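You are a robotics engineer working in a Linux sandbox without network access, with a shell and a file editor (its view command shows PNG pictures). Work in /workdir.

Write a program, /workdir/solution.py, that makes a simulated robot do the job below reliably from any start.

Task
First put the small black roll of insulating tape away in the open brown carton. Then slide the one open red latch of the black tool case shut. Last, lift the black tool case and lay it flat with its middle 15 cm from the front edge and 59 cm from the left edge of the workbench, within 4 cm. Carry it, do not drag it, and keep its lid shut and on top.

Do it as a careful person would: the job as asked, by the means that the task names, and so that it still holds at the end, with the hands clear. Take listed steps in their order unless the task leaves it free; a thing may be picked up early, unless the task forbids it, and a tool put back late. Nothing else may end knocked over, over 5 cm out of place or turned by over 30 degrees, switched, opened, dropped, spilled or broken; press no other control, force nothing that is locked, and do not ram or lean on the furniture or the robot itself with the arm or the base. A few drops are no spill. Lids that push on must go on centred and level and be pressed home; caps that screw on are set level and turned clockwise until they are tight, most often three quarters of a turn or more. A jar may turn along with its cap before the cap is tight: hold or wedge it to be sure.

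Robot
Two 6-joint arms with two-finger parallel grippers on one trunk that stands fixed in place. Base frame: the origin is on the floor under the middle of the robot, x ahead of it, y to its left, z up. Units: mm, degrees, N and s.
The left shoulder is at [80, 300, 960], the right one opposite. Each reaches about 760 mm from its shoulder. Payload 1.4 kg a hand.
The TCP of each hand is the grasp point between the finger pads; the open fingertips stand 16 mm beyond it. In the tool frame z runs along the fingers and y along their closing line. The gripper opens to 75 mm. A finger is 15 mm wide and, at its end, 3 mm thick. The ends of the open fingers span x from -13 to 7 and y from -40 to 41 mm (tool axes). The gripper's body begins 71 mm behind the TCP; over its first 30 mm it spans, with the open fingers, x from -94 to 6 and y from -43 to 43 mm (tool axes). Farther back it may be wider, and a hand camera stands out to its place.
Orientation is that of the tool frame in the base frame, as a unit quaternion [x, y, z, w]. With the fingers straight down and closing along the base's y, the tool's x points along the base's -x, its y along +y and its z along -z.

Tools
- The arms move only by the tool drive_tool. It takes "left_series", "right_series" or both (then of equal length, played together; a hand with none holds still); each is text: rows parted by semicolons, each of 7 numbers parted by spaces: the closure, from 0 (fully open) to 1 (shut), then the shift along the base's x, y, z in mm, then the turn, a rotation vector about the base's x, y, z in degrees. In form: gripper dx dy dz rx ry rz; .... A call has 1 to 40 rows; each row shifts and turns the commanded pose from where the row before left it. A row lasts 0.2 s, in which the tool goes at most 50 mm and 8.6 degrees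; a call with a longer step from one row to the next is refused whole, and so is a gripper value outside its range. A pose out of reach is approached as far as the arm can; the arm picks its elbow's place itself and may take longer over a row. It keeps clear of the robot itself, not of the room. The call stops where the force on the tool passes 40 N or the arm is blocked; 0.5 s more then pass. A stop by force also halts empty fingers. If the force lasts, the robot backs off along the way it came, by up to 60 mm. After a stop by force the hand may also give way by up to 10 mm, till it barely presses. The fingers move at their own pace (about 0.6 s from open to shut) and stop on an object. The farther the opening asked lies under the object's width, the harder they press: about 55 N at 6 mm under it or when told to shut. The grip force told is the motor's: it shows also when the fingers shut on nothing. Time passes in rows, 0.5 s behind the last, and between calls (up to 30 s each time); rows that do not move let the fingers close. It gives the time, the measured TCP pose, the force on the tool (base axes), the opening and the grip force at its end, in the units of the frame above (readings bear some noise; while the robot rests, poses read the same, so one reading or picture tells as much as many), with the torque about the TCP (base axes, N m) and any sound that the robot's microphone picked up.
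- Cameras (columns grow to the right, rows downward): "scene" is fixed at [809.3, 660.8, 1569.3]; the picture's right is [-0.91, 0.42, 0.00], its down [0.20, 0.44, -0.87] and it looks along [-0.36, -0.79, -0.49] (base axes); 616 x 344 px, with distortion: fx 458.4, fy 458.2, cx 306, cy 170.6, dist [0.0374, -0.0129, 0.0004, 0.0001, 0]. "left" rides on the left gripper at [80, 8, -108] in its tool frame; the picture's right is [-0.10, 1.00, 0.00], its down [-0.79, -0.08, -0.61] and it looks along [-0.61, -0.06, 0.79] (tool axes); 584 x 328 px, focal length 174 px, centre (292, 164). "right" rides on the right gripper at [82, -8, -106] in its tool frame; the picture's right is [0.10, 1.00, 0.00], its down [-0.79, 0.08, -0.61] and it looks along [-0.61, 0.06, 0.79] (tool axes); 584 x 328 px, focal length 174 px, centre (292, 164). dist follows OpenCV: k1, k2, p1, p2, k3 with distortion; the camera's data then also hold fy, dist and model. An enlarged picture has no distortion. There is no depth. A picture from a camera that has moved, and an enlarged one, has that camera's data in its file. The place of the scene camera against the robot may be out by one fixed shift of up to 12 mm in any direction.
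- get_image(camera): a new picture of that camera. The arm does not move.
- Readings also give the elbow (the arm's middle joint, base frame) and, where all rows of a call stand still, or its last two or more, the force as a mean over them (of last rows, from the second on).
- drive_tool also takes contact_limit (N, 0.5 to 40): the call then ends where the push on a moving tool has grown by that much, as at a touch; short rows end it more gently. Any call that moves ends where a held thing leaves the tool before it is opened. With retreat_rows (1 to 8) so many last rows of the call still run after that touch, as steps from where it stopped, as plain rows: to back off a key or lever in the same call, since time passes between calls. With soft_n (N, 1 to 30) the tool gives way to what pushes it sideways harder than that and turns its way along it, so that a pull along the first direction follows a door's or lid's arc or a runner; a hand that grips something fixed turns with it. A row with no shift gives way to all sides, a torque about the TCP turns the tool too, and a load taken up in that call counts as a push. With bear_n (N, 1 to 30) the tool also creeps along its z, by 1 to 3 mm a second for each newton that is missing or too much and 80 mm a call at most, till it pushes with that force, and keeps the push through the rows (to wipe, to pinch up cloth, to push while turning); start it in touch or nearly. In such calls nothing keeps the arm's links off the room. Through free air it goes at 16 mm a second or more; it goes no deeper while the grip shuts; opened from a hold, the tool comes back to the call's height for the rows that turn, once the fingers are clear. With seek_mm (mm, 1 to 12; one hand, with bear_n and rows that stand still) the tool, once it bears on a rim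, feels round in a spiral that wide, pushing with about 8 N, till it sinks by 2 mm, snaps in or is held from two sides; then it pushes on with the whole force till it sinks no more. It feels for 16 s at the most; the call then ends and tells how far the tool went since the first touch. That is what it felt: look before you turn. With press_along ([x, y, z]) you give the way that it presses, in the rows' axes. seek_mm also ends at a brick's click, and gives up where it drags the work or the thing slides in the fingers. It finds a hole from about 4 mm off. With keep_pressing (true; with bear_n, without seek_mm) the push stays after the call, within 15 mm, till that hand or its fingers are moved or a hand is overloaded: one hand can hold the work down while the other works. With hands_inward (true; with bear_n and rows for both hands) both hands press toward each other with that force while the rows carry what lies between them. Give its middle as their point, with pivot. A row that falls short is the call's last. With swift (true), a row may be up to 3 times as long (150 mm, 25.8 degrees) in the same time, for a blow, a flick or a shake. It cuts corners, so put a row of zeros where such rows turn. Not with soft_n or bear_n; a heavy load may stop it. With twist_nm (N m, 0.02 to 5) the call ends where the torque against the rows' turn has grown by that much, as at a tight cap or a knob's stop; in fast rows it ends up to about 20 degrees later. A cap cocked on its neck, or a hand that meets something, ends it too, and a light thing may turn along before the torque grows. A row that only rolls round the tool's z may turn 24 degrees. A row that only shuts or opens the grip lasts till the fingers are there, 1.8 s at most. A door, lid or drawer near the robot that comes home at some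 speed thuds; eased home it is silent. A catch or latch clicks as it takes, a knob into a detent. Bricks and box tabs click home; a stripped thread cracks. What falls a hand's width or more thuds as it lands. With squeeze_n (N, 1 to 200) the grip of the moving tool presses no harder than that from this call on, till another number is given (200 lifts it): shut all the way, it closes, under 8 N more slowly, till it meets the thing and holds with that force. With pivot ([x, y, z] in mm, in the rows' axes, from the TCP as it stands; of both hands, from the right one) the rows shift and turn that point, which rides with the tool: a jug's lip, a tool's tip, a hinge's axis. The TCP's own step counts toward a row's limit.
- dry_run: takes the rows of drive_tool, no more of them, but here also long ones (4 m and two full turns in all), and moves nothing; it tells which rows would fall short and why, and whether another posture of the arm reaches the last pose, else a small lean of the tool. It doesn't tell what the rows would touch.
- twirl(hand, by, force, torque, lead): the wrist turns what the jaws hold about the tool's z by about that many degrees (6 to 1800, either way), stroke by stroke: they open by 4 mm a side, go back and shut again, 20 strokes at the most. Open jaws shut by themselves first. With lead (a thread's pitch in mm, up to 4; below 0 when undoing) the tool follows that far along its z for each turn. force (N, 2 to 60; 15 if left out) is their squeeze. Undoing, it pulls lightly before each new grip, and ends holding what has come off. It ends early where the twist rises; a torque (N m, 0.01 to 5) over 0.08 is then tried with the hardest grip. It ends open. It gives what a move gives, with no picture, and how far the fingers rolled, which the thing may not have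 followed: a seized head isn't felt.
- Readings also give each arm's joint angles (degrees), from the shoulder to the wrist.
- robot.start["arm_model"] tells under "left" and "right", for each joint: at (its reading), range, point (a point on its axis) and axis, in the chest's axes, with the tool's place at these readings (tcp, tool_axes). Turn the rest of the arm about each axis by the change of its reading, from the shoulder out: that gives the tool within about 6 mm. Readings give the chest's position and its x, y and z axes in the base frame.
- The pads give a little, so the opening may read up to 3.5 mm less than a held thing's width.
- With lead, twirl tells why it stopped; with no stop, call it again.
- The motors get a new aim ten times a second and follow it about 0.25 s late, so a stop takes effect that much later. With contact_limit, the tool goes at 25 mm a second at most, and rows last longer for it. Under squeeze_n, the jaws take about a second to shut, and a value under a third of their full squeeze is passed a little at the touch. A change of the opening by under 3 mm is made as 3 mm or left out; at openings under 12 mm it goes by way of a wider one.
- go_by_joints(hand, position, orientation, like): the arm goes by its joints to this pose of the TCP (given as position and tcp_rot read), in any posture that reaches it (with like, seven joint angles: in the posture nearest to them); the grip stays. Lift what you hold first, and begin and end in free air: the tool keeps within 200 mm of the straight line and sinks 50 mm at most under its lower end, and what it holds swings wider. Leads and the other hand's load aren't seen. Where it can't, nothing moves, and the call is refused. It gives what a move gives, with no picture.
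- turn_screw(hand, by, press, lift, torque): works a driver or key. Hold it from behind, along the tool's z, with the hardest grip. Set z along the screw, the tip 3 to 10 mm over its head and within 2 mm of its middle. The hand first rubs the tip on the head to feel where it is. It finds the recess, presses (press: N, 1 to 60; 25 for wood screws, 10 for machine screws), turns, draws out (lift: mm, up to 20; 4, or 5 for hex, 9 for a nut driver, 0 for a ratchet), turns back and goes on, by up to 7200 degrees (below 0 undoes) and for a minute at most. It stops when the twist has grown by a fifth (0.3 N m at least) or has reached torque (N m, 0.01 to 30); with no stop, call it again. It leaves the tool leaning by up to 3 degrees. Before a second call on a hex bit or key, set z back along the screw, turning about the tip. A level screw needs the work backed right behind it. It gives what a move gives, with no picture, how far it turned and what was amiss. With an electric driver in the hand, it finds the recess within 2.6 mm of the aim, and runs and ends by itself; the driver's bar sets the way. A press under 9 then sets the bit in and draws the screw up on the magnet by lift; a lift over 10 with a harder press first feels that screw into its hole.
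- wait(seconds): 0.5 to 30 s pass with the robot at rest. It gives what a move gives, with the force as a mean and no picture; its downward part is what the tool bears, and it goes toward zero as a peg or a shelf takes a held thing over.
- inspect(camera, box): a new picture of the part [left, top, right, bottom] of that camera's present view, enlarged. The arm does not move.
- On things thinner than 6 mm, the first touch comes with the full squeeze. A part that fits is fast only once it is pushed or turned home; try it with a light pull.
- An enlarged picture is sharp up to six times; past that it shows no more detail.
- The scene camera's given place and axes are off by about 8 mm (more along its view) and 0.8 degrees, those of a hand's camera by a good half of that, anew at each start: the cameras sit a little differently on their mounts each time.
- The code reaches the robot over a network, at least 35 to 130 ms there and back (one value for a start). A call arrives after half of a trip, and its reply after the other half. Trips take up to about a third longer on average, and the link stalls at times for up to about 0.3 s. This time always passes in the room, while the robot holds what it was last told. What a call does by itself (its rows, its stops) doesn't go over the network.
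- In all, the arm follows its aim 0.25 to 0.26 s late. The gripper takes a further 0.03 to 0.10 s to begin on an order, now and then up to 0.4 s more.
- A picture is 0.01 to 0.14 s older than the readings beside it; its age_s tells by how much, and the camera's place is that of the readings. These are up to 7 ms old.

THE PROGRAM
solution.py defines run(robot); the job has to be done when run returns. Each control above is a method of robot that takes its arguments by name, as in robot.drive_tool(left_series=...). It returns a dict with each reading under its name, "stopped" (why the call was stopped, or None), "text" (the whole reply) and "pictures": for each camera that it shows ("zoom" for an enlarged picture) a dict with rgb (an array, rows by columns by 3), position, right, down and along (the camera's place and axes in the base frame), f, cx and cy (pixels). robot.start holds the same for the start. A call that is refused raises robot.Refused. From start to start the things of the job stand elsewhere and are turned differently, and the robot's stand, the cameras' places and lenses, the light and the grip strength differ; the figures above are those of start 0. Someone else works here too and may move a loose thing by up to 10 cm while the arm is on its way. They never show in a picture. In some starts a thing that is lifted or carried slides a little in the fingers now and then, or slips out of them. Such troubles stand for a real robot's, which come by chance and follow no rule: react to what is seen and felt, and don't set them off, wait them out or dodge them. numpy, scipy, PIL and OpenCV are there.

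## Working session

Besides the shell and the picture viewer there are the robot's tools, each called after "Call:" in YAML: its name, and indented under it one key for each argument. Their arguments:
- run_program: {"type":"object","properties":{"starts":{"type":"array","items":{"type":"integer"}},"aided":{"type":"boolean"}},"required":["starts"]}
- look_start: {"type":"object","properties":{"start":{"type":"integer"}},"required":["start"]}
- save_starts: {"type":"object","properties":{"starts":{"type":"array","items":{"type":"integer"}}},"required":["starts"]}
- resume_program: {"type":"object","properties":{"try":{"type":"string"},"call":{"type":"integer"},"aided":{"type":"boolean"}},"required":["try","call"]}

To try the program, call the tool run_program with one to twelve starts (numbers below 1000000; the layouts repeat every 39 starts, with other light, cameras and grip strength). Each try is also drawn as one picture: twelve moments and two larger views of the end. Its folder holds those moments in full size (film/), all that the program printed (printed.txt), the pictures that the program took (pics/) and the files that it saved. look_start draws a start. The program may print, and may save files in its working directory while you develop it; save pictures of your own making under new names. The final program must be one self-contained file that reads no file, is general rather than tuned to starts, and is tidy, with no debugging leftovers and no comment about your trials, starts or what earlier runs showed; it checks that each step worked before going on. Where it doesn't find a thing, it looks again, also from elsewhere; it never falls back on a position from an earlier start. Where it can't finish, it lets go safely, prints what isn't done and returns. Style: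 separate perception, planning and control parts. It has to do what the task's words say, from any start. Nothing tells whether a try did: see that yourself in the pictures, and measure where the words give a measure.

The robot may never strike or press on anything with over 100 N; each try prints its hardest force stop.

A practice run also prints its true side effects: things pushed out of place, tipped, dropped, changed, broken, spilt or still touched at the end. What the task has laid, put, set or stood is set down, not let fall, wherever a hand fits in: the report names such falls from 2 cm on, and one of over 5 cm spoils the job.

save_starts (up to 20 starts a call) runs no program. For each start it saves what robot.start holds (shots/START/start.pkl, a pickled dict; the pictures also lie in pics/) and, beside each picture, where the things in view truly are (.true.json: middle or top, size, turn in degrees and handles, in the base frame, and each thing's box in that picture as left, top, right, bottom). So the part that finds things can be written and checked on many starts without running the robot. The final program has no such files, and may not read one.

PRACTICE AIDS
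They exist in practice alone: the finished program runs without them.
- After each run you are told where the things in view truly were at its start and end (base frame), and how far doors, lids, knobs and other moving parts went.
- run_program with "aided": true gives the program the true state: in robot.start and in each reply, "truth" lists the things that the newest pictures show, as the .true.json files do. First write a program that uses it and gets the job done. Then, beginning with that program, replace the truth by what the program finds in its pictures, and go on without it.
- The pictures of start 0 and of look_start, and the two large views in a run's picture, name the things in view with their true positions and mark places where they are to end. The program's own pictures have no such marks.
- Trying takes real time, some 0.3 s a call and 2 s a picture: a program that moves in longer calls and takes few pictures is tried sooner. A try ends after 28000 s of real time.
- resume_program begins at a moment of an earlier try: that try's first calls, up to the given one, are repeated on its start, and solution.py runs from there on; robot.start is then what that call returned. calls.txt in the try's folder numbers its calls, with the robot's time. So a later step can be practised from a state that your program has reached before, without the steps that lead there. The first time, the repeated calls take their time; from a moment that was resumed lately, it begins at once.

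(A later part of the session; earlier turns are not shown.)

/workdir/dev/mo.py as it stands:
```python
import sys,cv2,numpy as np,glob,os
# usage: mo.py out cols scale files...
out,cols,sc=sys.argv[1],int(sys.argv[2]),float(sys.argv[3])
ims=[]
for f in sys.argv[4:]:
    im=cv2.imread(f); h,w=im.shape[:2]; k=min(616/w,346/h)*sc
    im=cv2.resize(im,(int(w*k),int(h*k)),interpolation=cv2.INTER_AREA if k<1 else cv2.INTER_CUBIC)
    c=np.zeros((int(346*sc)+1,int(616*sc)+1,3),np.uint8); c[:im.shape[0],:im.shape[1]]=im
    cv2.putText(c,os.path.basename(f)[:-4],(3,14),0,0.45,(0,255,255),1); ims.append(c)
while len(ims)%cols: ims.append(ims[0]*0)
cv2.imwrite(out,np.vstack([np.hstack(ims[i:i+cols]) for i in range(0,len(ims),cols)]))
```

```bash
cd /workdir; cat src/h_job.py
```

```text
# ======================================================================================================
# The job: finding things and getting about
# ======================================================================================================
TRIES = 8
CLEAR_HEIGHT = 1000
CORNER_VANTAGES = ((342, 300, 1046), (320, 260, 1060), (330, 340, 1060))        # of the left hand
VANTAGES = ((280, -380, 1080), (250, -480, 1060), (320, -250, 1120), (280, -380, 1080))
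LOOK_AT = {CARTON: (vec(0, 0, 50), 280, (22, 6, 3, 2.5)),      # the point looked at, its distance and the spread
           CASE: (vec(-70, 0, 20), 320, (22, 6, 3, 2.5)),
           TAPE: (vec(0, 0, 0), 260, (60, 5, 0, 2))}


def rise_clear(hand):
    pose = hand.pose.shifted(Z * max(0, CLEAR_HEIGHT - hand.pose.p[2]))
    hand.move([pose])
    return pose


class Workplace:
    """The robot and what it has seen. The right hand does the work; the left one looks at the bench's corner."""

    def __init__(self, robot):
        self.robot = robot
        self.hand, self.left = Hand(robot, "right"), Hand(robot, "left")
        self.eye, self.left_eye = HandCamera(robot, self.hand), HandCamera(robot, self.left)
        self.scene = Camera(robot, "scene")
        self.scene_error = np.zeros(3)
        self.seen = {}
        self.view = None        # the one in which the hand's camera last looked for a thing
        self.trail = []         # the hand's poses since it left free air
        self.grip = None        # the hand in the frame of the tape, while it holds it

    @contextmanager
    def attempt(self):
        """Where what is tried goes wrong, say so and back out of it."""
        try:
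            yield
        except (Trouble, self.robot.Refused) as trouble:
            print(f"Setback: {trouble}.")
            with suppress(Trouble, self.robot.Refused):
                self.retreat()

    def find_corner(self):
        """Look at the bench's corner with the left hand, and take that hand out of the scene camera's way again."""
        left, home = self.left, self.left.pose
        above = rise_clear(left)
        for place in CORNER_VANTAGES:
            left.move([Pose(vec(*place), pointing(0, 20))])
            self.left_eye.calibrate()
            guess = sighting((place[0], place[1] - 100, BENCH_HEIGHT))
            if corner := find(self.left_eye.view(), BENCH_CORNER, [guess], (60, 4, 0.3, 1.5), 6000):
                self.seen[BENCH_CORNER] = corner
                left.move([above, home])
                return
        raise Trouble("the workbench's corner was not found")

    def look_from_afar(self, kind):
        """Search for the thing with the scene camera. Tells whether it was found."""
        corner = self.seen[BENCH_CORNER].p + self.scene_error
        last = [self.seen[kind].p + self.scene_error] if kind in self.seen else []
        if kind is CARTON:
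            found = search_carton(self.scene, corner, (20, 3, 8, 0.3))
        elif kind is CASE:
            found = search_case(self.scene, corner, last)
        else:
            found = search_tape(self.scene, last[0], self.seen[CASE].p[2] + self.scene_error[2])
        if found:
            self.seen[kind] = sighting(found.p - self.scene_error, found.yaw)
        return found is not None

    def look(self, kind, spread):
        """Find the thing with the hand's camera, from where the hand is."""
        last = self.seen[kind]
        self.view = self.eye.view_of(kind, last.p, spread[0])
        if kind in (CASE, CARTON):
            found = find_again(self.view, kind, last, spread)
        elif spread[0] > 40:
            found = find(self.view, kind, tape_guesses(last.p, self.seen[CASE].p[2], last.lean), spread, 12000)
        else:
            found = find(self.view, kind, [last], spread)
        if found:
            self.seen[kind] = found
        return found

    def confirm(self, kind, spread):
        """Look again at a thing that the hand is coming close to."""
        before = self.seen[kind]
        if not self.look(kind, spread) or np.linalg.norm(self.seen[kind].p - before.p) > 30:
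            raise Trouble(f"the {kind.name} is not where it was")

    def locate(self, kind, first_side=0):
        """Go and look at the thing till it is seen where it was expected; else search for it and change sides."""
        offset, distance, spread = LOOK_AT[kind]
        for side in range(first_side, first_side + 5):
            expected = self.seen[kind] = sighting(self.seen[kind].p, self.seen[kind].yaw)
            postures = list(look_postures(self.room(), expected.p + offset, distance, self.spheres()))
            if postures:
                self.travel(postures[side % len(postures)])
            found = self.look(kind, spread)
            if not found:
                self.look_from_afar(kind)
            elif kind is TAPE or np.linalg.norm(found.p - expected.p) < 50:
                return found
        raise Trouble(f"the {kind.name} was not found")

    def room(self, with_case=True):
        blocks = bench_blocks(self.seen[BENCH_CORNER].p) + carton_blocks(self.seen[CARTON].pose)
        return Room(self.hand.arm, blocks + (case_blocks(self.seen[CASE].pose) if with_case else []))

    def spheres(self):
        hand = hand_spheres(self.hand.opening)
        return holding_tape(hand, self.grip) if self.grip else hand

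    def travel(self, joints):
        """Go through free air."""
        path = self.room().route(self.hand.joints, joints, self.spheres())
        if path is None:
            raise Trouble("the arm found no free way")
        self.trail = []
        self.hand.move([self.hand.arm.pose(step) for step in path[1:]])

    def travel_to(self, pose):
        self.travel(self.hand.arm.nearest(pose)[0])

    def advance(self, pose, tolerance):
        """Go on slowly, close to things."""
        self.trail.append(self.hand.pose)
        self.hand.move([pose], SLOW, tolerance, 25)

    def retreat(self):
        """Go back into free air the way the hand came."""
        trail, self.trail = self.trail, []
        if trail:
            self.hand.move(trail[::-1], 1.5 * SLOW)

    def home_in(self, kind, pose_at, distances, spread):
        """Come at the thing, looking again at each distance. pose_at gives the hand's pose for a sighting there."""
        def goal(distance):
            return self.seen[kind].as_read(pose_at(self.seen[kind], distance))

        self.travel_to(goal(distances[0]))
        for distance in distances[1:]:
            self.confirm(kind, spread)
            self.advance(goal(distance), 3 if distance else 1.5)
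            spread = (4, 4, min(spread[2], 1), 1)


def survey(place):
    """Find the bench's corner, the carton and the case. Where the arm hides them, it goes elsewhere."""
    for vantage in VANTAGES:
        with place.attempt():
            if BENCH_CORNER not in place.seen:
                place.find_corner()
            for kind in (CARTON, CASE):
                if kind not in place.seen:
                    place.look_from_afar(kind)
            rise_clear(place.hand)
            place.eye.calibrate()
            if CARTON not in place.seen or CASE not in place.seen:
                place.hand.move([Pose(vec(*vantage), pointing(0, 25))])
                place.eye.calibrate()
                if found := search_carton(place.eye, place.seen[BENCH_CORNER].p, (20, 6, 8, 2)):
                    place.seen.setdefault(CARTON, found)
                continue
            rough = place.seen[CASE]
            place.scene_error = rough.p - place.locate(CASE).p
            return True
    return False


# ======================================================================================================
# The job: the tape
# ======================================================================================================
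TAPE_SQUEEZE = 25
STEEPEST_SETTING_TILT = 46      # with more, the hand's camera would meet the bench


def stow_tape(place):
    for _ in range(TRIES):
        with place.attempt():
            if place.grip:
                place.look_from_afar(CARTON)
                set_down_near(place)
            carton = place.locate(CARTON, 1)
            if TAPE in place.seen and tape_lies_in(place.view, carton):
                return True
            stowing, _ = plan_stowing(place.room(), carton)
            place.seen.setdefault(TAPE, sighting(place.seen[CASE].p + CASE_HALF[2] * Z))
            place.locate(TAPE)
            if not take_by_wall(place, stowing):
                take_from_outside(place)
                set_down_near(place)
                place.locate(TAPE)
                if not take_by_wall(place, stowing):
                    raise Trouble("the tape cannot be taken by its wall")
            lower_into_carton(place, stowing)
    if place.grip:
        with place.attempt():
            set_down_near(place)
    return False


def take(place, grips, opening, widths, distances):
    """Take the tape with the first grip that is in reach. Tells whether there was one."""
    hand, tape = place.hand, place.seen[TAPE]
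    grip = grip_in_reach(place.room(), tape, grips, hand_spheres(opening))
    if grip is None:
        return False
    hand.set_opening(opening)
    place.home_in(TAPE, lambda seen, distance: grip.shifted(seen.p).backed(distance), distances, (10, 7, 0, 1.5))
    hand.set_opening(0, TAPE_SQUEEZE)
    if not widths[0] < hand.opening < widths[1]:
        hand.set_opening(opening)
        raise Trouble("the fingers missed the tape")
    place.grip = Pose(np.zeros(3), turn(-Z * bearing(grip.R[:, 1]) + 90 * Z)) @ grip
    place.trail = [hand.pose.backed(15).shifted(20 * Z)]
    place.retreat()
    return True


def check_hold(place):
    if place.hand.opening < 5:
        place.grip, place.seen[TAPE] = None, sighting((*place.hand.pose.p[:2], BENCH_HEIGHT))
        raise Trouble("the tape has left the fingers")


def take_from_outside(place):
    azimuth = place.hand.arm.azimuth_to(place.seen[TAPE].p)
    grips = (outside_grip(azimuth + swing, tilt) for tilt in range(24, 70, 2) for swing in (0, 15, -15))
    if not take(place, grips, FULL_OPENING, (38, 53), (75, 35, 0)):
        raise Trouble("the tape is out of reach")


def take_by_wall(place, stowing):
    azimuth = place.hand.arm.azimuth_to(place.seen[TAPE].p)
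    grips = (wall_grip(azimuth + swing, stowing.values[0], stowing.side) for swing in (0, 25, -25, 50, -50))
    return take(place, grips, WALL_OPENING, (7, 19), (60, 26, 0))


def set_down_near(place):
    """Set the tape down near the bench's front, where the hand can stand upright over it."""
    hand = place.hand
    check_hold(place)
    tilt = np.degrees(np.arccos(-place.grip.R[2, 2]))
    slant = max(0, tilt - STEEPEST_SETTING_TILT)
    spot = free_spot(place.room(), place.seen[BENCH_CORNER].p)
    R = turn(Z * hand.arm.azimuth_to(spot)) @ turn(Y * slant)
    pose = Pose(spot + Z * TAPE_RADIUS * np.sin(np.radians(slant)), R) @ place.grip
    place.travel_to(pose.shifted(35 * Z))
    check_hold(place)
    hand.drive(hand.aims_for([pose.shifted(-7 * Z)]), SLOW / 2)
    hand.set_opening(hand.opening + 22)
    place.grip, place.seen[TAPE] = None, sighting(spot)
    hand.move([hand.pose.backed(25).shifted(35 * Z)])


def lower_into_carton(place, stowing):
    hand, grip = place.hand, stowing.grip
    check_hold(place)
    way, _ = stowing.entry(hand.arm, place.seen[CARTON], grip)
    place.travel(way[0])
    for stage, spread in ((1, (12, 7, 3, 2.5)), (2, (4, 4, 1, 1.5)), (3, (3, 3, 1, 1))):
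        check_hold(place)
        place.confirm(CARTON, spread)
        stowing, gap = plan_stowing(place.room(), place.seen[CARTON], stowing, grip)
        if gap < 0:
            raise Trouble("there is no room for the hand in the carton")
        way, _ = stowing.entry(hand.arm, place.seen[CARTON], grip)
        place.advance(hand.arm.pose(way[stage]), 2)
    hand.set_opening(RELEASE_OPENING)
    place.grip, place.seen[TAPE] = None, sighting(hand.pose.p)
    place.retreat()


# ======================================================================================================
# The job: the latch
# ======================================================================================================
THUMB_PRESS, THUMB_DRAG, MOST_DRAG = 6.0, 5.0, 11.0     # N, into the latch's face and along it


def shut_latch(place):
    """Push the open latch till it is seen shut. Without a click, it is pushed a second time."""
    sides, viewpoint, pushes = (1, -1), 0, 0
    for _ in range(TRIES):
        with place.attempt():
            case = place.locate(CASE, viewpoint)
            found = {side: seen for side in sides if (seen := latch_slide(place.eye, case, side))}
            side = max(found, key=lambda side: found[side][0], default=None)
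            shut_below = 8 if place.hand.clicks or not pushes else 3 if pushes > 1 else -np.inf
            if side and found[side][0] > shut_below:
                sides, (slide, place.seen[LATCHES[side]]) = (side,), found[side]
                push_latch(place, side, max(slide, 0), THUMB_PRESS + min(pushes, 3))
                pushes += 1
            elif len(found) == len(sides):
                return True
            else:
                viewpoint += 2
    return False


def push_latch(place, side, slide, press):
    """Slide the latch by friction, as with a thumb. The aim follows the fingertips, so that the forces stay."""
    hand, kind = place.hand, LATCHES[side]
    R = next(thumb_turns(place.room(False), place.seen[CASE], place.seen[kind], side), None)
    if R is None:
        raise Trouble("there is no room for the hand at the latch")

    def thumb(*at):
        return place.seen[kind].as_read(place.seen[kind].pose @ thumb_pose(side, R, *at))

    hand.set_opening(0, 20)
    place.travel_to(thumb(6, 25, 45))
    for at, spread in ((THUMB_NEAR, (9, 7, 0.5, 1.5)), ((6, 2), (3, 3, 0.5, 0.7))):
        place.confirm(kind, spread)
        place.advance(thumb(*at), 3)
    _, way, normal = (place.seen[kind].pose.R @ part for part in latch_track(side))
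    touch = thumb(6, -3).shifted(Z * (hand.aim.p - hand.pose.p)[2])
    hand.drive([hand.arm.straining(touch, -press * normal, 16 * Z)], SLOW)
    touch = touch.shifted(normal * ((hand.pose.p - touch.p) @ normal))
    start, clicks, gone, drag = hand.pose.p, hand.clicks, 0.0, THUMB_DRAG
    while hand.clicks == clicks and gone < slide + 12 and drag <= MOST_DRAG and not hand.stopped:
        hand.drive([hand.arm.straining(touch.shifted(-gone * way), -press * normal - drag * way, 16 * Z)], SLOW)
        before, gone = gone, max(gone, (start - hand.pose.p) @ way)
        lat(place, start, way, normal, drag)
        drag += gone - before < 3
    hand.drive([Pose(hand.pose.p + 8 * normal, touch.R)])
    place.trail = [thumb(-10, 25, 45)]
    place.retreat()


# ======================================================================================================
# The job: the case
# ======================================================================================================
CASE_WEIGHT = 9.3
EAR_PUSH = 28           # how far the aim goes toward the ear, for the finger to lie against it
MOST_SAG = 30           # with more, the case's hinge would meet the bench
CLOSE_ENOUGH = 20


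def move_case(place):
    for attempt in range(TRIES):
        with place.attempt():
            case = place.locate(CASE, 1 - attempt % 2)
            goal = case_goal(place.room(False), place.seen[BENCH_CORNER].p)
            if np.linalg.norm((case.p - goal)[:2]) < CLOSE_ENOUGH:
                return True
            try:
                take_case(place)
                carry_case(place, goal)
            finally:
                let_go_of_case(place)
    return False


def take_case(place):
    """Pinch the handle with a finger against the ear. The tall ear keeps the case from swinging down."""
    hand = place.hand
    tilt = least_tilt(hand.arm, place.seen[CASE], place.seen[CASE].pose, HANDLE_ROOT)
    hand.set_opening(CASE_OPENING)
    place.home_in(CASE, lambda seen, height: seen.pose @ raised(case_grip(HANDLE_ROOT, tilt), height),
                  (95, 65, 0), (10, 7, 2, 2))
    hand.drive([hand.aim.shifted(EAR_PUSH * place.seen[CASE].pose.R[:, 1])], SLOW)
    place.trail = []


def carry_case(place, goal):
    """Lift the case, carry it low over the bench and set it down; sooner where it sags in the fingers."""
    hand, case = place.hand, place.seen[CASE]
    held_at, middle = case.pose.local(hand.pose.p), hand.pose.local(case.p)

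    def holding(station, height):
        at = held_at + height * Z
        return case.as_read(station @ case_grip(at, least_tilt(hand.arm, case, station, at)))

    for squeeze in (15, FULL_SQUEEZE):
        hand.set_opening(0, squeeze)
    rep(place, 'shut')
    if not 17 < hand.opening < 27:
        raise Trouble("the fingers missed the handle")
    lying, stations = place.eye.view(), carry_stations(case, goal)
    lift = [hand.arm.straining(holding(*stop), CASE_WEIGHT * Z, middle) for stop in ((case.pose, 0), stations[0])]
    if not hand.drive(lift, 2 * SLOW):
        raise Trouble("the case could not be lifted")
    for station, height in stations:
        hand.move([holding(station, height)], 1.5 * SLOW, most_lag=np.inf)
        place.seen[CASE] = sighting(station.p, bearing(station.R[:, 0]))
        sag = sag_of_held_case(lying, place.eye.view(), case, held_at)
        rep(place, 'sag%.0f' % sag)
        if sag > MOST_SAG:
            break
    hand.move([holding(station, 0)], SLOW, 4, np.inf)
    rep(place, 'low')
    hand.drive([Pose(hand.pose.p - 4 * Z, turn(3 * Y) @ hand.pose.R)], SLOW)
    rep(place, 'down')
    if sag > MOST_SAG:
        raise Trouble("the case sags in the fingers")


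def let_go_of_case(place):
    hand = place.hand
    if not place.trail and hand.pose.p[2] < CLEAR_HEIGHT:
        hand.set_opening(CASE_OPENING)
        free = hand.pose.shifted(-7 * place.seen[CASE].pose.R[:, 1])
        place.trail = [raised(free, 95), free]
    place.retreat()


STEPS = ((survey, "finding the things"), (stow_tape, "putting the tape in the carton"),
         (shut_latch, "shutting the latch"), (move_case, "carrying the case to its place"))


def run(robot):
    place = Workplace(robot)
    for index, (step, _) in enumerate(STEPS):
        if not step(place):
            print("Not done:", "; ".join(words for _, words in STEPS[index:]))
            return
    print("Done.")
```

```bash
cd /workdir; cat src/a_head.py src/g_control.py src/d_cameras.py
```

```text
"""Put the tape away in the carton, slide the open latch shut and carry the tool case to its place.

Units are mm, degrees, N and s. Places are in the robot's base frame unless a name says otherwise.
The parts are: geometry, perception, planning, control and the job itself.
"""
from contextlib import contextmanager, suppress
from dataclasses import dataclass, replace
from itertools import chain, islice, product

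import cv2
import numpy as np
from scipy.spatial.transform import Rotation

# ======================================================================================================
# Geometry
# ======================================================================================================
X, Y, Z = np.eye(3)


def vec(*values):
    return np.array(values, float)


def unit(v):
    return v / np.maximum(np.linalg.norm(v, axis=-1, keepdims=True), 1e-9)


def turn(rotvec):
    """The rotation matrix (or matrices) of a rotation vector in degrees."""
    return Rotation.from_rotvec(np.radians(rotvec)).as_matrix()


def rotvec_of(matrix):
    return np.degrees(Rotation.from_matrix(matrix).as_rotvec())


def wrapped(angle):
    return (angle + 180) % 360 - 180


def bearing(v):
    return np.degrees(np.arctan2(v[1], v[0]))


def heading(angle):
    return vec(np.cos(np.radians(angle)), np.sin(np.radians(angle)), 0)


@dataclass(frozen=True)
class Pose:
    p: np.ndarray
    R: np.ndarray

    def apply(self, points):
        return np.asarray(points, float) @ self.R.T + self.p

    def local(self, points):
        return (np.asarray(points, float) - self.p) @ self.R

    def shifted(self, shift):
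        return Pose(self.p + shift, self.R)

    def backed(self, distance):
        """The pose drawn back along its own z."""
        return self.shifted(-distance * self.R[:, 2])

    def __matmul__(self, other):
        return Pose(self.apply(other.p), self.R @ other.R)

    def inverse(self):
        return Pose(-self.p @ self.R, self.R.T)


# ======================================================================================================
# Control
# ======================================================================================================
FAST, SLOW = 36, 10         # mm a row; a row turns by a fifth as many degrees at the most
MOST_ROWS = 40
FREE_LAG = 40               # with more lag behind its aim, the hand is held up by something
FULL_SQUEEZE = 200


class Trouble(Exception):
    """A step did not go as planned."""


class Hand:
    """One arm with its gripper. The soft joints come to rest off the aim, so the aim is kept apart from the pose."""

    def __init__(self, robot, side):
        self.robot, self.side, self.arm = robot, side, Arm(robot.start, side)
        self.reading = robot.start
        self.aim, self.closure, self.clicks = self.pose, 0.0, 0

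    def read(self, name):
        return np.array(self.reading[f"{self.side}_{name}"], float)

    @property
    def pose(self):
        return Pose(self.read("position"), Rotation.from_quat(self.read("tcp_rot")).as_matrix())

    @property
    def joints(self):
        return self.read("joint angles")[self.arm.used]

    @property
    def opening(self):
        return float(self.read("gripper_width"))

    @property
    def stopped(self):
        return self.reading.get("stopped")

    def drive(self, aims, speed=FAST, **options):
        """Lead the aim through these poses. Tells whether the arm went all the way."""
        rows = []
        for last, aim in zip([self.aim, *aims], aims):
            step = np.append(aim.p - last.p, rotvec_of(aim.R @ last.R.T))
            count = int(max(np.linalg.norm(step[:3]), 5 * np.linalg.norm(step[3:])) / speed) + 1
            rows += [" ".join(f"{value:.3f}" for value in (self.closure, *step / count))] * count
        for first in range(0, len(rows), MOST_ROWS):
            series = {f"{self.side}_series": "; ".join(rows[first:first + MOST_ROWS])}
            self.reading = self.robot.drive_tool(**series, **options)
            self.clicks += "click" in str(self.reading.get("heard"))
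            if self.stopped or any("out of reach" in key for key in self.reading):
                self.aim = self.pose
                return False
        self.aim = aims[-1]
        return True

    def aims_for(self, poses):
        """The aims that lie off these poses as the present aim lies off the present pose."""
        pose = self.pose
        return [Pose(target.p + self.aim.p - pose.p, target.R @ pose.R.T @ self.aim.R) for target in poses]

    def move(self, poses, speed=FAST, tolerance=8.0, most_lag=FREE_LAG):
        """Go through the poses, and make up for what the joints leave of the last one."""
        for _ in range(4):
            if not self.drive(self.aims_for(poses), speed) and self.stopped:
                raise Trouble(f"the arm was {self.stopped}")
            poses = poses[-1:]
            miss = np.append(poses[0].p - self.pose.p, rotvec_of(poses[0].R @ self.pose.R.T))
            if np.linalg.norm(miss) < tolerance:
                return
            if np.linalg.norm(self.aim.p - self.pose.p) > most_lag:
                self.drive([self.pose], SLOW)
                raise Trouble("something holds the hand up")

    def set_opening(self, opening, squeeze=FULL_SQUEEZE):
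        self.closure = float(np.clip(1 - opening / FULL_OPENING, 0, 1))
        for _ in range(3):
            if self.drive([self.aim] * 4, squeeze_n=squeeze):
                break


# ======================================================================================================
# Perception: the cameras
# ======================================================================================================
@dataclass(frozen=True)
class Kind:
    name: str
    shape: callable
    half: tuple             # of a box round it
    least_match: float
    blur: float


CASE = Kind("tool case", case_shape, (140, 150, 38), 0.17, 10)
CARTON = Kind("carton", carton_shape, (110, 110, 130), 0.21, 8)
TAPE = Kind("tape", tape_shape, (45, 45, 25), 0.3, 5)
LATCHES = {side: Kind("latch", latch_shape(side), (25, 25, 25), 0.25, 5) for side in (1, -1)}
BENCH_CORNER = Kind("workbench's corner", bench_corner_shape, (250, 330, 30), 0.3, 12)
SURE_MATCH = 0.3


class Camera:
    """A camera that stands still."""

    def __init__(self, robot, name):
        self.robot, self.name = robot, name
        self.lens = View(robot.start["pictures"][name])

    def picture(self, points=None):
        """A new picture, enlarged round the points where they fill only a part of it."""
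        if points is not None:
            pixels = np.clip(self.lens.project(points), 0, self.lens.size)
            share = max((np.ptp(pixels, axis=0) / self.lens.size).max(), 1 / 6)
            if share < 0.85:
                size = share * self.lens.size
                low = np.clip((pixels.min(axis=0) + pixels.max(axis=0) - size) / 2, 0, self.lens.size - size)
                box = [int(edge) for edge in (*low, *(low + size))]
                return self.robot.inspect(camera=self.name, box=box)["pictures"]["zoom"]
        return self.robot.get_image(camera=self.name)["pictures"][self.name]

    def view(self, points=None):
        return View(self.picture(points))

    def view_of(self, kind, place, doubt):
        reach = vec(*kind.half) + 1.5 * doubt * vec(1, 1, 0.3)
        return self.view(place + box_corners(-reach, reach))


class HandCamera(Camera):
    """A camera on a hand. Its true place on the hand is found from where it sees the fingers."""

    def __init__(self, robot, hand):
        super().__init__(robot, hand.side)
        self.hand = hand
        self.given_mount = self.mount = hand.pose.inverse() @ self.lens.camera
        self.mount_match = 0.0
        self.calibrate(robot.start["pictures"][self.name])

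    def calibrate(self, picture=None):
        view, shape = View(picture or self.picture()), fingers_shape(self.hand.opening)
        view.camera, view.pivot = self.given_mount, self.given_mount.p
        best = best_fits(view, shape, [sighting((0, 0, 0))], (4, 4, 4, 0, 0.3, 0.3, 0.3), blur_mm=3)[0]
        if best.match > self.mount_match:
            self.mount, self.mount_match = view.seen_pose(best.values).inverse() @ self.given_mount, best.match

    def view(self, points=None):
        self.lens.camera = self.hand.pose @ self.mount
        view = View(self.picture(points))
        tool = view.camera @ self.given_mount.inverse()
        view.camera, view.pivot = tool @ self.mount, tool.p
        view.hide([tool.apply(solid) for solid in gripper_solids(self.hand.opening)])
        return view


def find(view, kind, guesses, spread, tries=3000):
    """The best sighting near the guesses, or None. Spread: across, in height, in yaw and in lean."""
    across, height, yaw, lean = spread
    best = best_fits(view, kind.shape, guesses, (across, across, height, yaw, lean, lean, lean), tries, kind.blur)[0]
    return best if best.match >= kind.least_match else None


def find_widely(view, kind, last, height_spread, lean_spread):
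    """The carton or the case, wherever it may have been moved to from its last sighting."""
    if kind is CARTON:
        places = [place for place in brown_patches(view, last.p[2] + 50) if np.linalg.norm(place - last.p) < 250]
        return find_carton_at(view, places, last.p[2], (20, height_spread, 8, lean_spread), last.lean)
    guesses = [sighting(last.p + vec(x, y, 0), last.yaw, last.lean) for x, y in product((-50, 50), repeat=2)]
    return find(view, kind, guesses, (35, height_spread, 10, lean_spread), 6000)


def find_again(view, kind, last, spread):
    """A sighting near the last one. Where that is weak or has shifted, a wide search may find a better one."""
    near = find(view, kind, [last], spread)
    if near and near.match > SURE_MATCH and np.linalg.norm(near.p - last.p) < 15:
        return near
    far = find_widely(view, kind, last, spread[1], spread[3])
    better = far and (not near or far.match > near.match and np.abs(far.values - near.values).max() > 10)
    return far if better else near


def find_carton_at(view, places, height, spread, lean=(0, 0, 0)):
    guesses = [sighting((*place[:2], height), yaw, lean) for place in places[:3] for yaw in range(0, 360, 20)]
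    return find(view, CARTON, guesses, spread, 400) if guesses else None


def tape_guesses(around, case_height, lean=(0, 0, 0)):
    """The tape near that place, on the case's lid or on the bench."""
    return [sighting((*around[:2], case_height + level + TAPE_HALF_HEIGHT), 0, lean)
            for level in (CASE_HALF[2], -CASE_HALF[2])]


def search(camera, kind, places, guesses_at, spread, tries, sure):
    """Look closely at one place after the other, till a sighting is sure. Gives the best one, or None."""
    best = None
    for place in places:
        found = find(camera.view_of(kind, place, spread[0]), kind, guesses_at(place), spread, tries)
        if found and (best is None or found.match > best.match):
            best = found
        if best and best.match > sure:
            break
    return best


def search_case(camera, corner, first_places):
    grid = [corner + vec(x, y, CASE_HALF[2]) for y in (-600, -750, -450, -900) for x in (300, 180)]
    return search(camera, CASE, first_places + grid, lambda place: [sighting(place, yaw) for yaw in (0, -25, 25)],
                  (45, 4, 8, 0.3), 6000, 0.3)


def search_tape(camera, around, case_height):
    grid = [around + vec(x, y, 0) for x, y in product((0, -170, 170), repeat=2)]
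    return search(camera, replace(TAPE, least_match=0.35), grid, lambda place: tape_guesses(place, case_height),
                  (70, 3, 0, 0.3), 15000, 0.45)


def search_carton(camera, corner, spread):
    view = camera.view()
    places = [place for place in brown_patches(view, corner[2] + 50)
              if -60 < place[0] - corner[0] < 660 and place[1] < corner[1] + 60]
    return find_carton_at(view, places, corner[2], spread)


def tape_lies_in(view, carton):
    """Whether a tape's worth of something that is not brown shows through the carton's opening."""
    pose = view.seen_pose(carton.values)
    points = np.array(list(product(range(-40, 41, 2), range(-44, 45, 2), [35.0])))
    points = points[first_hit(carton_panels(), pose.local(view.camera.p), points) > 1]
    if not len(points):
        return False
    dark = ((view.brownness() < 0.2) * view.clear).astype(np.float32)
    dark = cv2.erode(dark, np.ones((3, 3)))
    return 4 * view.read(dark, view.project(pose.apply(points))).sum() > 400


def latch_slide(eye, case, side):
    """How far the latch stands open, and its sighting; None where it is not seen."""
    middle, way, _ = latch_track(side)
    guesses = [sighting(case.pose.apply(middle + slide * way), case.yaw, case.lean) for slide in (0, 13, 26)]
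    latch = find(eye.view_of(LATCHES[side], guesses[1].p, 12), LATCHES[side], guesses, (4, 2, 0, 0.2), 500)
    return latch and ((case.pose.local(latch.p) - middle) @ way, latch)


def sag_of_held_case(before, after, case, handle):
    """How far the case's hinge has sunk against the hand between two of its views, judged by the lid's edges."""
    edges = before.field(EDGE, 2)
    pixels = np.argwhere(np.linalg.norm(edges, axis=2) > 0.25)[::3, ::-1]
    lid = case.pose.local(before.on_level(pixels, case.p[2] + CASE_HALF[2]))
    keep = (np.abs(lid[:, :2] - vec(15, 45)) < vec(105, 100)).all(axis=1)
    lid, edges = lid[keep], edges[pixels[keep, 1], pixels[keep, 0]]
    carried = after.camera @ before.camera.inverse() @ case.pose

    def likeness(way):
        swing, drop = way
        moved = (lid - handle) @ turn(swing * Y).T + handle - drop * Z
        return (edges * after.read(after.field(EDGE, 2), after.project(carried.apply(moved)))).sum()

    swing, drop = max(product(np.arange(-4, 15, 0.5), range(-4, 15)), key=likeness)
    return drop + (CASE_HALF[0] - handle[0]) * np.sin(np.radians(swing))
```

```bash
cd /workdir; cat src/e_plan.py
```

```text
# ======================================================================================================
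# Planning: what the arm reaches, and what it would touch
# ======================================================================================================
BENCH_HEIGHT = 900
JOINT_MARGINS = vec(5, 5, 18, 4, 6, 3)      # kept from the ends of the ranges, shoulder to wrist
JOINT_STIFFNESS = vec(80, 80, 80, 12, 12, 12)       # N m per radian


def pointing(azimuth, tilt, roll=0.0):
    """Fingers leaning forward from straight down toward the azimuth; at roll 0 they close level."""
    return turn(Z * azimuth) @ turn(-Y * tilt) @ np.diag([-1.0, 1, -1]) @ turn(Z * roll)


class Arm:
    def __init__(self, start, side):
        model = start["arm_model"][side]
        chest = Pose(vec(*start["chest position"]), np.array(start["chest axes"], float).T)
        self.used = [i for i, axis in enumerate(model["axis"]) if np.any(axis)]
        self.rest, ranges, points, axes = (np.array(model[key], float)[self.used]
                                           for key in ("at", "range", "point", "axis"))
        self.low, self.high = ranges[:, 0] + JOINT_MARGINS, ranges[:, 1] - JOINT_MARGINS
        self.points, self.axes = chest.apply(points), unit(axes) @ chest.R.T
        tool_axes = Rotation.from_matrix(np.array(model["tool_axes"], float).T).as_matrix()
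        self.tool = chest @ Pose(vec(*model["tcp"]), tool_axes)

    def azimuth_to(self, point):
        return bearing(point - self.points[0])

    def chain(self, joints):
        """The tool's pose, and a point and the axis of each joint."""
        link, points, axes = Pose(np.zeros(3), np.eye(3)), [], []
        for point, axis, R in zip(self.points, self.axes, turn(self.axes * (joints - self.rest)[:, None])):
            points.append(link.apply(point))
            axes.append(link.R @ axis)
            link = link @ Pose(point - R @ point, R)
        return link @ self.tool, np.array(points), np.array(axes)

    def pose(self, joints):
        return self.chain(joints)[0]

    def nearest(self, pose, seed=None):
        """The joints that come nearest to the pose, and what they miss it by."""
        joints = vec(0, 30, 80, 30, 90, 0) if seed is None else seed
        for _ in range(30):
            tool, points, axes = self.chain(joints)
            error = np.append(pose.p - tool.p, 200 * np.radians(rotvec_of(pose.R @ tool.R.T)))
            slopes = np.hstack([np.cross(axes, tool.p - points), 200 * axes])
            step = np.degrees(np.linalg.solve(slopes @ slopes.T + 20 * np.eye(6), slopes @ error))
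            before, joints = joints, np.clip(joints + step / max(1, np.abs(step).max() / 30), self.low, self.high)
            if np.abs(joints - before).max() < 0.02:
                break
        return joints, np.linalg.norm(error)

    def solve(self, pose, seed=None):
        joints, miss = self.nearest(pose, seed)
        return joints if miss < 0.5 else None

    def straining(self, pose, force, at):
        """The aim under which the soft joints stand at the pose and exert the force at a point of the tool frame."""
        joints, _ = self.nearest(pose)
        tool, points, axes = self.chain(joints)
        torques = np.cross(axes, tool.apply(at) - points) @ force / 1000
        return pose @ tool.inverse() @ self.pose(joints + np.degrees(torques / JOINT_STIFFNESS))


def beads(corners, spacing, radius):
    points = np.vstack([marks_along(None, corners, spacing).points, corners])
    return np.column_stack([points, np.full(len(points), radius)])


def hand_spheres(opening):
    """Spheres (x, y, z, radius) that cover the hand, in the tool frame."""
    spheres = [beads([(-44, 0, -100), (-44, 0, -170)], 20, 32), beads([(-15, -8, -122), (80, -8, -122)], 8, 8),
               [(86, -8, -115, 22)]]
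    for side in (1, -1):
        outer, _, slanted = finger_corners(side, opening)
        heel = outer[-1, 1]
        spheres += [beads(outer, 6, 0.5), beads(slanted + Y * side * 2, 6, 1.5),
                    beads([(6, heel, -66), (-40, heel, -66), slanted[-1]], 8, 4),
                    beads([outer[0] - X * 6, (-40, heel, -55)], 8, 2)]
    for x in (0, -28, -58, -87):
        spheres += [beads([(x, -37, z), (x, 37, z)], 8, 7) for z in (-77, -94)]
    return np.vstack(spheres)


def block(pose, low, high):
    """A box that spans from low to high in the frame of the pose."""
    low, high = vec(*low), vec(*high)
    return Pose(pose.apply((low + high) / 2), pose.R), (high - low) / 2


def case_blocks(case):
    blocks = [block(case, (-83, -150, -38), CASE_HALF), block(case, (-141, -60, -12), (-117, 60, 12))]
    for side in (1, -1):
        middle, way, normal = latch_track(side)
        ear = case @ Pose(middle, np.column_stack([way, normal, np.cross(way, normal)]))
        blocks += [block(ear, (-42, -40, -22), (50, -LATCH_PROUD, 22)), block(ear, (-38, -40, -34), (50, -9, 34))]
    return blocks


def carton_blocks(carton):
    blocks = [block(carton, (*-CARTON_HALF, 0), (*CARTON_HALF, 10))]
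    for corner, a, b in carton_panels()[:-1]:
        frame = carton @ Pose(corner, np.column_stack([unit(a), unit(b), unit(np.cross(a, b))]))
        blocks.append(block(frame, (0, 0, -2), (np.linalg.norm(a), np.linalg.norm(b), 2)))
    return blocks


class Room:
    """Boxes that the arm has to keep off."""

    def __init__(self, arm, blocks):
        self.arm = arm
        self.centres, self.axes = (np.array([getattr(pose, part) for pose, _ in blocks]) for part in "pR")
        self.halves = np.array([half for _, half in blocks])

    def gap(self, spheres):
        beyond = np.abs((spheres[None, :, :3] - self.centres[:, None]) @ self.axes) - self.halves[:, None]
        distance = np.linalg.norm(np.maximum(beyond, 0), axis=2) + np.minimum(beyond.max(axis=2), 0)
        return (distance - spheres[:, 3]).min()

    def hand_gap(self, pose, hand):
        return self.gap(np.column_stack([pose.apply(hand[:, :3]), hand[:, 3]]))

    def arm_gap(self, joints, hand):
        tool, points, axes = self.arm.chain(joints)
        links = [points[4] + 15 * unit(points[4] - points[5]), *np.linspace(points[2], points[3], 7)]
        return min(self.hand_gap(tool, hand), self.gap(np.column_stack([links, np.full(len(links), 42)])))

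    def passable(self, path, hand, margin):
        """Whether the path keeps the margin; near its ends it need keep no more than they do."""
        places = np.array([self.arm.pose(joints).p for joints in path])
        needed = np.full(len(path), float(margin))
        for end in (0, -1):
            away = np.linalg.norm(places - places[end], axis=1)
            needed = np.minimum(needed, self.arm_gap(path[end], hand) - 4 + 0.2 * away)
        order = np.argsort(np.abs(np.arange(len(path)) - len(path) / 2))
        return all(self.arm_gap(path[i], hand) >= needed[i] for i in order)

    def route(self, start, goal, hand, margin=40):
        """Joint steps from start to goal: straight if that is free, else by the shortest free detour."""
        def through(*stops):
            legs = [np.linspace(a, b, 2 + int(np.abs((b - a) * vec(1, 1, 1, 0.7, 0.5, 0.4)).max() / 2))[1:]
                    for a, b in zip(stops, stops[1:])]
            return np.vstack([stops[0], *legs])

        rng = np.random.default_rng(0)
        swerves = rng.standard_normal((400, 6)) * vec(10, 14, 14, 16, 10, 20) * np.linspace(0.3, 2, 400)[:, None]
        detours = np.clip(start + (goal - start) * rng.uniform(0, 1, (400, 1)) + swerves, self.arm.low, self.arm.high)
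        for wanted in (margin, margin / 2):
            options = ([start, stop, goal] for stop in detours if self.arm_gap(stop, hand) > wanted)
            for stops in chain([[start, goal]], options):
                if self.passable(path := through(*stops), hand, wanted):
                    return path
        return None

    def reach(self, pose, hand, least_gap):
        """The joints for the pose, if it can be taken with that gap."""
        joints = self.arm.solve(pose)
        return joints if joints is not None and self.arm_gap(joints, hand) >= least_gap else None


def bench_blocks(corner):
    """The bench, and the strip along its back where loose things may lie."""
    frame = Pose(corner, np.eye(3))
    return [block(frame, (0, -1700, -60), (660, 0, 0)), block(frame, (250, -420, 0), (660, 0, 46))]


def behind_tips(hand):
    return hand[hand[:, 2] < -20]


# ======================================================================================================
# Planning: where to look from, and how to hold and place the tape
# ======================================================================================================
OPEN_HAND = hand_spheres(FULL_OPENING)
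WALL_OPENING, RELEASE_OPENING = 30, 23
NEST = vec(-2, -16, 24 + TAPE_HALF_HEIGHT)      # in the carton: the tape's middle when it rests on the spacers
ENTRY_SWINGS = (11, 7.5, 4, 0)                  # the shoulder's lift on the way down into the carton


def look_postures(room, target, distance, hand):
    """Joints from which the hand's camera sees the target clear of the fingers, from several sides."""
    for swing, roll, aside in ((0, 0, 0), (0, 95, -0.45), (30, 0, 0), (0, -95, 0.45), (-30, 0, 0)):
        in_tool = vec(80, 0, -108) + distance * unit(vec(-0.21, aside, 0.98))
        turns = (pointing(room.arm.azimuth_to(target) + swing, tilt, roll) for tilt in range(10, 70, 4))
        postures = (room.reach(Pose(target - R @ in_tool, R), hand, 35) for R in turns)
        yield from islice((joints for joints in postures if joints is not None), 1)


def outside_grip(azimuth, tilt):
    """The hand round the tape, from the tape's middle."""
    R = pointing(azimuth, tilt)
    return Pose(3 * Z - 8 * R[:, 2], R)


def wall_grip(azimuth, tilt, side):
    """The hand with one finger in the tape's hole, from the tape's middle."""
    R = pointing(azimuth, tilt)
    tips = 16 * heading(azimuth + 90 * side) + (6 * np.sin(np.radians(tilt)) - 3) * Z
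    return Pose(tips - 16 * R[:, 2], R)


def grip_in_reach(room, tape, grips, hand):
    """The first of the grips that the arm reaches with some room to spare, or else the one with most room."""
    options = []
    for grip in grips:
        pose = tape.as_read(grip.shifted(tape.p))
        joints = room.arm.solve(pose.shifted(8 * heading(room.arm.azimuth_to(pose.p)) + 8 * Z))
        if joints is not None:
            options.append((room.hand_gap(grip.shifted(tape.p), behind_tips(hand)), grip))
            if options[-1][0] > 10:
                break
    gap, grip = max(options, key=lambda option: option[0], default=(-1, None))
    return grip if gap > 0 else None


def free_spot(room, corner):
    """A place for the tape near the bench's front and the arm, with room round it."""
    spots = [vec(corner[0] + 70, room.arm.points[0, 1] - aside, BENCH_HEIGHT + TAPE_HALF_HEIGHT)
             for aside in (40, 100, 160, -20, 220, -80)]
    return max(spots, key=lambda spot: min(room.gap(np.array([[*spot[:2], BENCH_HEIGHT + 110, 0]])), 105))


def holding_tape(hand, grip):
    """The hand's spheres with those of the tape that it holds."""
    ring = beads([16 * heading(angle) for angle in range(0, 361, 30)], 20, TAPE_HALF_HEIGHT + 1)
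    return np.vstack([hand, np.column_stack([grip.local(ring[:, :3]), ring[:, 3]])])


@dataclass(frozen=True)
class Stowing:
    """A way of putting the tape in: the grip's side, and values for tilt, azimuth, slant (2), shift (2) and rise."""
    side: int
    values: np.ndarray

    @property
    def grip(self):
        return wall_grip(0, self.values[0], self.side)

    def release_pose(self, carton, grip):
        _, azimuth, *slant, dx, dy, rise = self.values
        rise += TAPE_RADIUS * np.sin(np.radians(np.hypot(*slant)))
        return Pose(carton.pose.apply(NEST + vec(dx, dy, rise)), turn(vec(*slant, 0)) @ turn(Z * azimuth)) @ grip

    def entry(self, arm, carton, grip):
        """The joints on the way down to the release, and what they miss it by."""
        joints, miss = arm.nearest(carton.as_read(self.release_pose(carton, grip)))
        return [joints - vec(0, swing, 0, 0, 0, 0) for swing in ENTRY_SWINGS], miss


def plan_stowing(room, carton, earlier=None, grip=None):
    """The stowing that keeps the hand farthest from the carton, and that gap. A grip that is given is kept."""
    azimuth = room.arm.azimuth_to(carton.p)
    low, high = vec(5, azimuth - 120, -14, -14, -2, -3, 4), vec(42, azimuth + 120, 14, 14, 2, 3, 11)
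    hand, true_turn = hand_spheres(RELEASE_OPENING), turn(-carton.lean)

    def gap(stowing):
        postures, miss = stowing.entry(room.arm, carton, grip or stowing.grip)
        poses = [room.arm.pose(joints) for joints in postures[1:]]
        return min(room.hand_gap(Pose(pose.p, true_turn @ pose.R), hand) for pose in poses) - 3 * miss

    def worth(stowing):
        return min(gap(stowing), 15) - 0.2 * np.hypot(*stowing.values[2:4]) - 0.35 * stowing.values[6]

    def improved(stowing, steps):
        best = worth(stowing)
        for size in np.linspace(1, 0.15, steps):
            change = size * rng.standard_normal(7) * vec(0 if grip else 4, 10, 4, 4, 1.5, 2, 2)
            trial = Stowing(stowing.side, np.clip(stowing.values + change, low, high))
            if (value := worth(trial)) > best:
                best, stowing = value, trial
        return stowing

    rng = np.random.default_rng(0)
    if earlier is None:
        seeds = sorted((Stowing(side, values) for side in (1, -1) for values in rng.uniform(low, high, (60, 7))),
                       key=worth)
        earlier = max((improved(seed, 60) for seed in seeds[-4:]), key=worth)
    stowing = improved(earlier, 100)
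    return stowing, gap(stowing)


# ======================================================================================================
# Planning: how to push the latch and carry the case
# ======================================================================================================
SHUT_HAND = hand_spheres(0)
SHUT_TIPS = box_corners((-5.5, -3, 16), (6.2, 3, 16))
FINGER_EDGES = unit(np.array([(0, 0, -1), (-44, 0, -46)]))      # their directions from the tip back
THUMB_NEAR = (6, 12, 10)        # along, off and up: where the fingers wait before the latch
CASE_OPENING = 44
HANDLE_ROOT = vec(-125, 36, -14)        # where the fingers go down, a little way from the case's left ear
LEVEL_TILT, HANDLE_ROLL = 6, 102        # the hand with its pads flat on the handle
LIFT_HEIGHT, CARRY_HEIGHT, CARRY_STRIDE = 22, 32, 42
GOAL = vec(150, -590, CASE_HALF[2])     # from the bench's front left corner


def thumb_pose(side, R, along, off, up=6.0):
    """The shut fingers with their foremost corner at a place before a latch's face, from that face's middle."""
    _, way, normal = latch_track(side)
    tips = SHUT_TIPS @ R.T
    return Pose(along * way + off * normal + up * Z - tips[np.argmin(tips @ normal)], R)


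def thumb_turns(room, case, latch, side):
    """Orientations of the hand, in the case's axes, with which only the fingertips meet the latch; the best first."""
    on_case, normal = Room(room.arm, case_blocks(case.pose)), latch_track(side)[2]
    options = []
    for azimuth, tilt, roll in product(range(-42, 51, 7), range(20, 61, 5), range(-95, 96, 10)):
        R = pointing(azimuth * side, tilt, roll)
        facing = unit(R @ vec(80, 0, -124)) @ normal
        leaning = (FINGER_EDGES @ R.T @ normal).min()
        if facing > 0.1 and leaning > 0.1:
            poses = [latch.pose @ thumb_pose(side, R, *at) for at in ((6, 0), (-LATCH_TRAVEL, 0), THUMB_NEAR)]
            gap = min(room.hand_gap(pose, SHUT_HAND) for pose in poses)
            if gap > 0 and on_case.hand_gap(poses[1], behind_tips(SHUT_HAND)) > 5:
                options.append((min(gap, 22) + 6 * facing + 25 * min(leaning, 0.4) - abs(azimuth) / 20, poses, R))
    return (R for _, poses, R in sorted(options, key=lambda option: -option[0])
            if all(room.arm.solve(latch.as_read(pose)) is not None for pose in poses))


def case_grip(at, tilt):
    return Pose(at, pointing(0, tilt, HANDLE_ROLL))


def raised(pose, height):
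    """The pose higher up, where the arm only reaches with the fingers leaning forward."""
    return Pose(pose.p + height * vec(-0.15, 0, 1), turn(-0.16 * height * Y) @ pose.R)


def least_tilt(arm, case, station, at):
    """The tilt nearest to level with which the arm reaches a point of the case when that stands at the station."""
    tilts = range(LEVEL_TILT, LEVEL_TILT + 20)
    return next((tilt for tilt in tilts if arm.solve(case.as_read(station @ case_grip(at, tilt))) is not None),
                tilts[-1])


def case_goal(room, corner):
    """The case's place, moved a little way from the carton where that is close."""
    rim = [(-141, 68), (-91, 150), (140, 150)]
    case = np.vstack([beads([(x, y, z) for x, y in rim], 10, 0) for z in (-30, 0, 30, 70)])
    hand, grip = hand_spheres(CASE_OPENING), case_grip(HANDLE_ROOT + 10 * Y, LEVEL_TILT)
    for shift in (0, 6, 12, 18):
        goal = Pose(corner + GOAL - shift * Y, np.eye(3))
        if min(room.hand_gap(goal, case), room.hand_gap(goal @ grip, behind_tips(hand))) > 22:
            break
    return goal.p


def carry_stations(case, goal):
    """The poses on the bench that the case passes over, each with its height above it. It ends square."""
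    shift = (goal - case.p) * vec(1, 1, 0)
    shares = np.linspace(0, 1, 2 + int(np.linalg.norm(shift) / CARRY_STRIDE))
    return [(Pose(case.p + share * shift, turn(Z * case.yaw * (1 - share))), CARRY_HEIGHT if share else LIFT_HEIGHT)
            for share in shares]
```

```bash
cd /workdir; cat dev/ed.py; cat dev/lib.py; cat dev/pc.py; cat dev/sf.py; cat dev/last.sh; ls runs | tail -5
```

```text
def sub(p,a,b):
    p='/workdir/src/'+p; s=open(p).read(); assert s.count(a)==1,(p,a,s.count(a)); open(p,'w').write(s.replace(a,b))
def between(p,a,b,new):
    p='/workdir/src/'+p; s=open(p).read(); i=s.index(a); j=s.index(b,i) if b else len(s); open(p,'w').write(s[:i]+new+s[j:])
import glob,json,pickle,time,sys
for f in sorted(glob.glob('/workdir/src/[a-z]_*.py')): exec(compile(open(f).read(),f,'exec'))
np.set_printoptions(suppress=True,precision=1,linewidth=200)
def load(f):
    c=json.load(open(f[:-4]+'.json')); c['rgb']=cv2.imread(f)[...,::-1].copy(); return c
def truth(s):
    T={}
    for c in ('left','right','scene'):
        T.update({t['name']:t for t in json.load(open(f'/workdir/shots/{s%39}/pics/000_{c}.true.json'))['things']})
    return T
def start(s): return pickle.load(open(f'/workdir/shots/{s}/start.pkl','rb'))
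def draw(view,shape,s,k=2,im=None,gain=1.3,txt=''):
    if im is None: im=cv2.resize(np.clip(view.rgb[...,::-1]*gain,0,255).astype(np.uint8),None,fx=k,fy=k,interpolation=cv2.INTER_CUBIC)
    f=Fit(view,shape,s,np.ones(7)); pl=view.placed(s.values[None])
    for m in f.marks:
        px,n=f.seen(m,pl)
        for (u,v),nn in zip(px[0],n[0]):
            if abs(u)>3000 or abs(v)>3000: continue
            c=(int(round((u+.5)*k-.5)),int(round((v+.5)*k-.5)))
            cv2.circle(im,c,1,[(255,0,255),(0,255,255),(0,255,0)][m.cue.order],-1)
            if m.cue.order==1: cv2.line(im,c,(int(c[0]+4*nn.real),int(c[1]+4*nn.imag)),(0,200,255),1)
    cv2.putText(im,txt,(5,18),0,0.55,(0,255,255),1)
    return im
def sheet(ims,cols,out='/workdir/pics/a.png'):
    h=max(i.shape[0] for i in ims); w=max(i.shape[1] for i in ims)
    ims=[cv2.copyMakeBorder(i,0,h-i.shape[0],0,w-i.shape[1],0) for i in ims]
    while len(ims)%cols: ims.append(ims[0]*0)
    cv2.imwrite(out,np.vstack([np.hstack(ims[i:i+cols]) for i in range(0,len(ims),cols)]))
def tool(r,h='right'): return Pose(np.array(r[h+'_position'],float),Rotation.from_quat(r[h+'_tcp_rot']).as_matrix())
def calib(pic,T,w):
    v=View(pic); v.camera=T.inverse()@v.camera; v.pivot=v.camera.p; sh=fingers_shape(w)
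    f=best_fits(v,sh,[sighting((0,0,0))],(4,4,4,0,.3,.3,.3),tries=1500,blur_mm=3,keep=3)[0]
    (p,),(Rm,)=v.placed(f.values[None]); return Pose(p,Rm).inverse(),f
def hview(pic,T,w,fix):
    v=View(pic,T.p); v.camera=T@fix@T.inverse()@v.camera; v.hide([T.apply(s) for s in gripper_solids(w)]); return v
def handpics(d,h='right'):
    L=pickle.load(open(d+'/log.pkl','rb')); out=[]; r=None
    for i,x in enumerate(L):
        if h+'_position' in x: r=x
        for k,p in x.get('pictures',{}).items():
            if np.linalg.norm(np.array(p['position'])-r[h+'_position'])<150: out.append((i,k,p,tool(r,h),r[h+'_gripper_width']))
    return out
def lastrun(s): return sorted(glob.glob(f'/workdir/runs/*_start{s}'))[-1]
def fits(d):
    out=[]
    for e in pickle.load(open(d+'/log.pkl','rb')):
        if e[0]!='fit': continue
        _,call,name,v,g,spread,val,m,t=e
        V=View(dict(rgb=v['rgb'],position=v['camera'][0],right=v['camera'][1][:,0],down=v['camera'][1][:,1],along=v['camera'][1][:,2],f=v['focal'][0],fy=v['focal'][1],cx=v['centre'][0],cy=v['centre'][1],dist=v['radial']),v['pivot'])
        V.clear=v['clear'].astype(np.float32)
        kind=[k for k in [*globals().values(),LATCHES[1]] if isinstance(k,Kind) and k.name==name][0]
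        out.append(dict(call=call,kind=kind,view=V,guesses=[Sighting(x) for x in g],spread=spread,found=Sighting(val,m),truth=t))
    return out
def calls(d): return {e[1]:dict(e[4],_n=e[2],_k=e[3]) for e in pickle.load(open(d+'/log.pkl','rb')) if e[0]=='call'}
# pc.py RUN a b : print calls
exec(open('/workdir/dev/lib.py').read())
d=lastrun(sys.argv[1]) if sys.argv[1].isdigit() else '/workdir/runs/'+sys.argv[1]
C=calls(d); F={}
for f in fits(d): F.setdefault(f['call'],[]).append(f)
for i in range(int(sys.argv[2]),int(sys.argv[3])+1):
    if i not in C: continue
    c=C[i]
    if 'right_series' in c['_k']:
        rows=np.array([r.split() for r in c['_k']['right_series'].split(';')],float); T=tool(c)
        print(i,'n%d'%len(rows),np.round(rows[:,1:].sum(0)).astype(int).tolist(),'p',np.round(T.p).astype(int).tolist(),'t%.0f'%np.degrees(np.arccos(-T.R[2,2])),'q',np.round(np.delete(c['right_joint angles'],2)).astype(int).tolist(),'F',np.round(c['right_ft_force']).astype(int).tolist(),'w',c['right_gripper_width'],(c['stopped'] or '')[8:60],'OOR' if any('out of reach' in k for k in c) else '')
    for f in F.get(i,[]): print(i,'  fit',f['kind'].name,f['found'].values,'m%.2f'%f['found'].match,f['truth'] and f['truth']['centre'])
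# sf.py START calls(comma or a-b) [cols] [scale]: show fits / pictures of these calls
exec(open('/workdir/dev/lib.py').read())
d=lastrun(sys.argv[1]) if sys.argv[1].isdigit() else '/workdir/runs/'+sys.argv[1]
want=[]
for x in sys.argv[2].split(','):
    a=x.split('-'); want+=list(range(int(a[0]),int(a[-1])+1))
k=float(sys.argv[4]) if len(sys.argv)>4 else .8
F={f['call']:f for f in fits(d)}; ims=[]; C=calls(d)
for c in want:
    if c in F: f=F[c]; ims.append(draw(f['view'],f['kind'].shape,f['found'],k,txt='%d %.2f'%(c,f['found'].match)))
    else:
        for p in C.get(c,{}).get('pictures',{}).values():
            im=cv2.resize(cv2.convertScaleAbs(cv2.imdecode(p['rgb'],1)[...,::-1].copy(),alpha=1.3),None,fx=k,fy=k,interpolation=cv2.INTER_AREA if k<1 else cv2.INTER_CUBIC); cv2.putText(im,str(c),(5,18),0,.55,(0,255,255),1); ims.append(im)
sheet(ims,int(sys.argv[3]) if len(sys.argv)>3 else 3); print(len(ims))
#!/bin/bash
# montage of the pictures of a run
d=$(ls -d /workdir/runs/*start$1 | tail -1); shift
python3 /workdir/dev/mo.py /workdir/pics/a.png ${2:-3} ${3:-0.8} $(ls $d/pics/*.png | grep -v '/000_' | sed -n "${1:-1,12}p")
034_start21
035_start21
036_start12
036_start21
036_start7
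```

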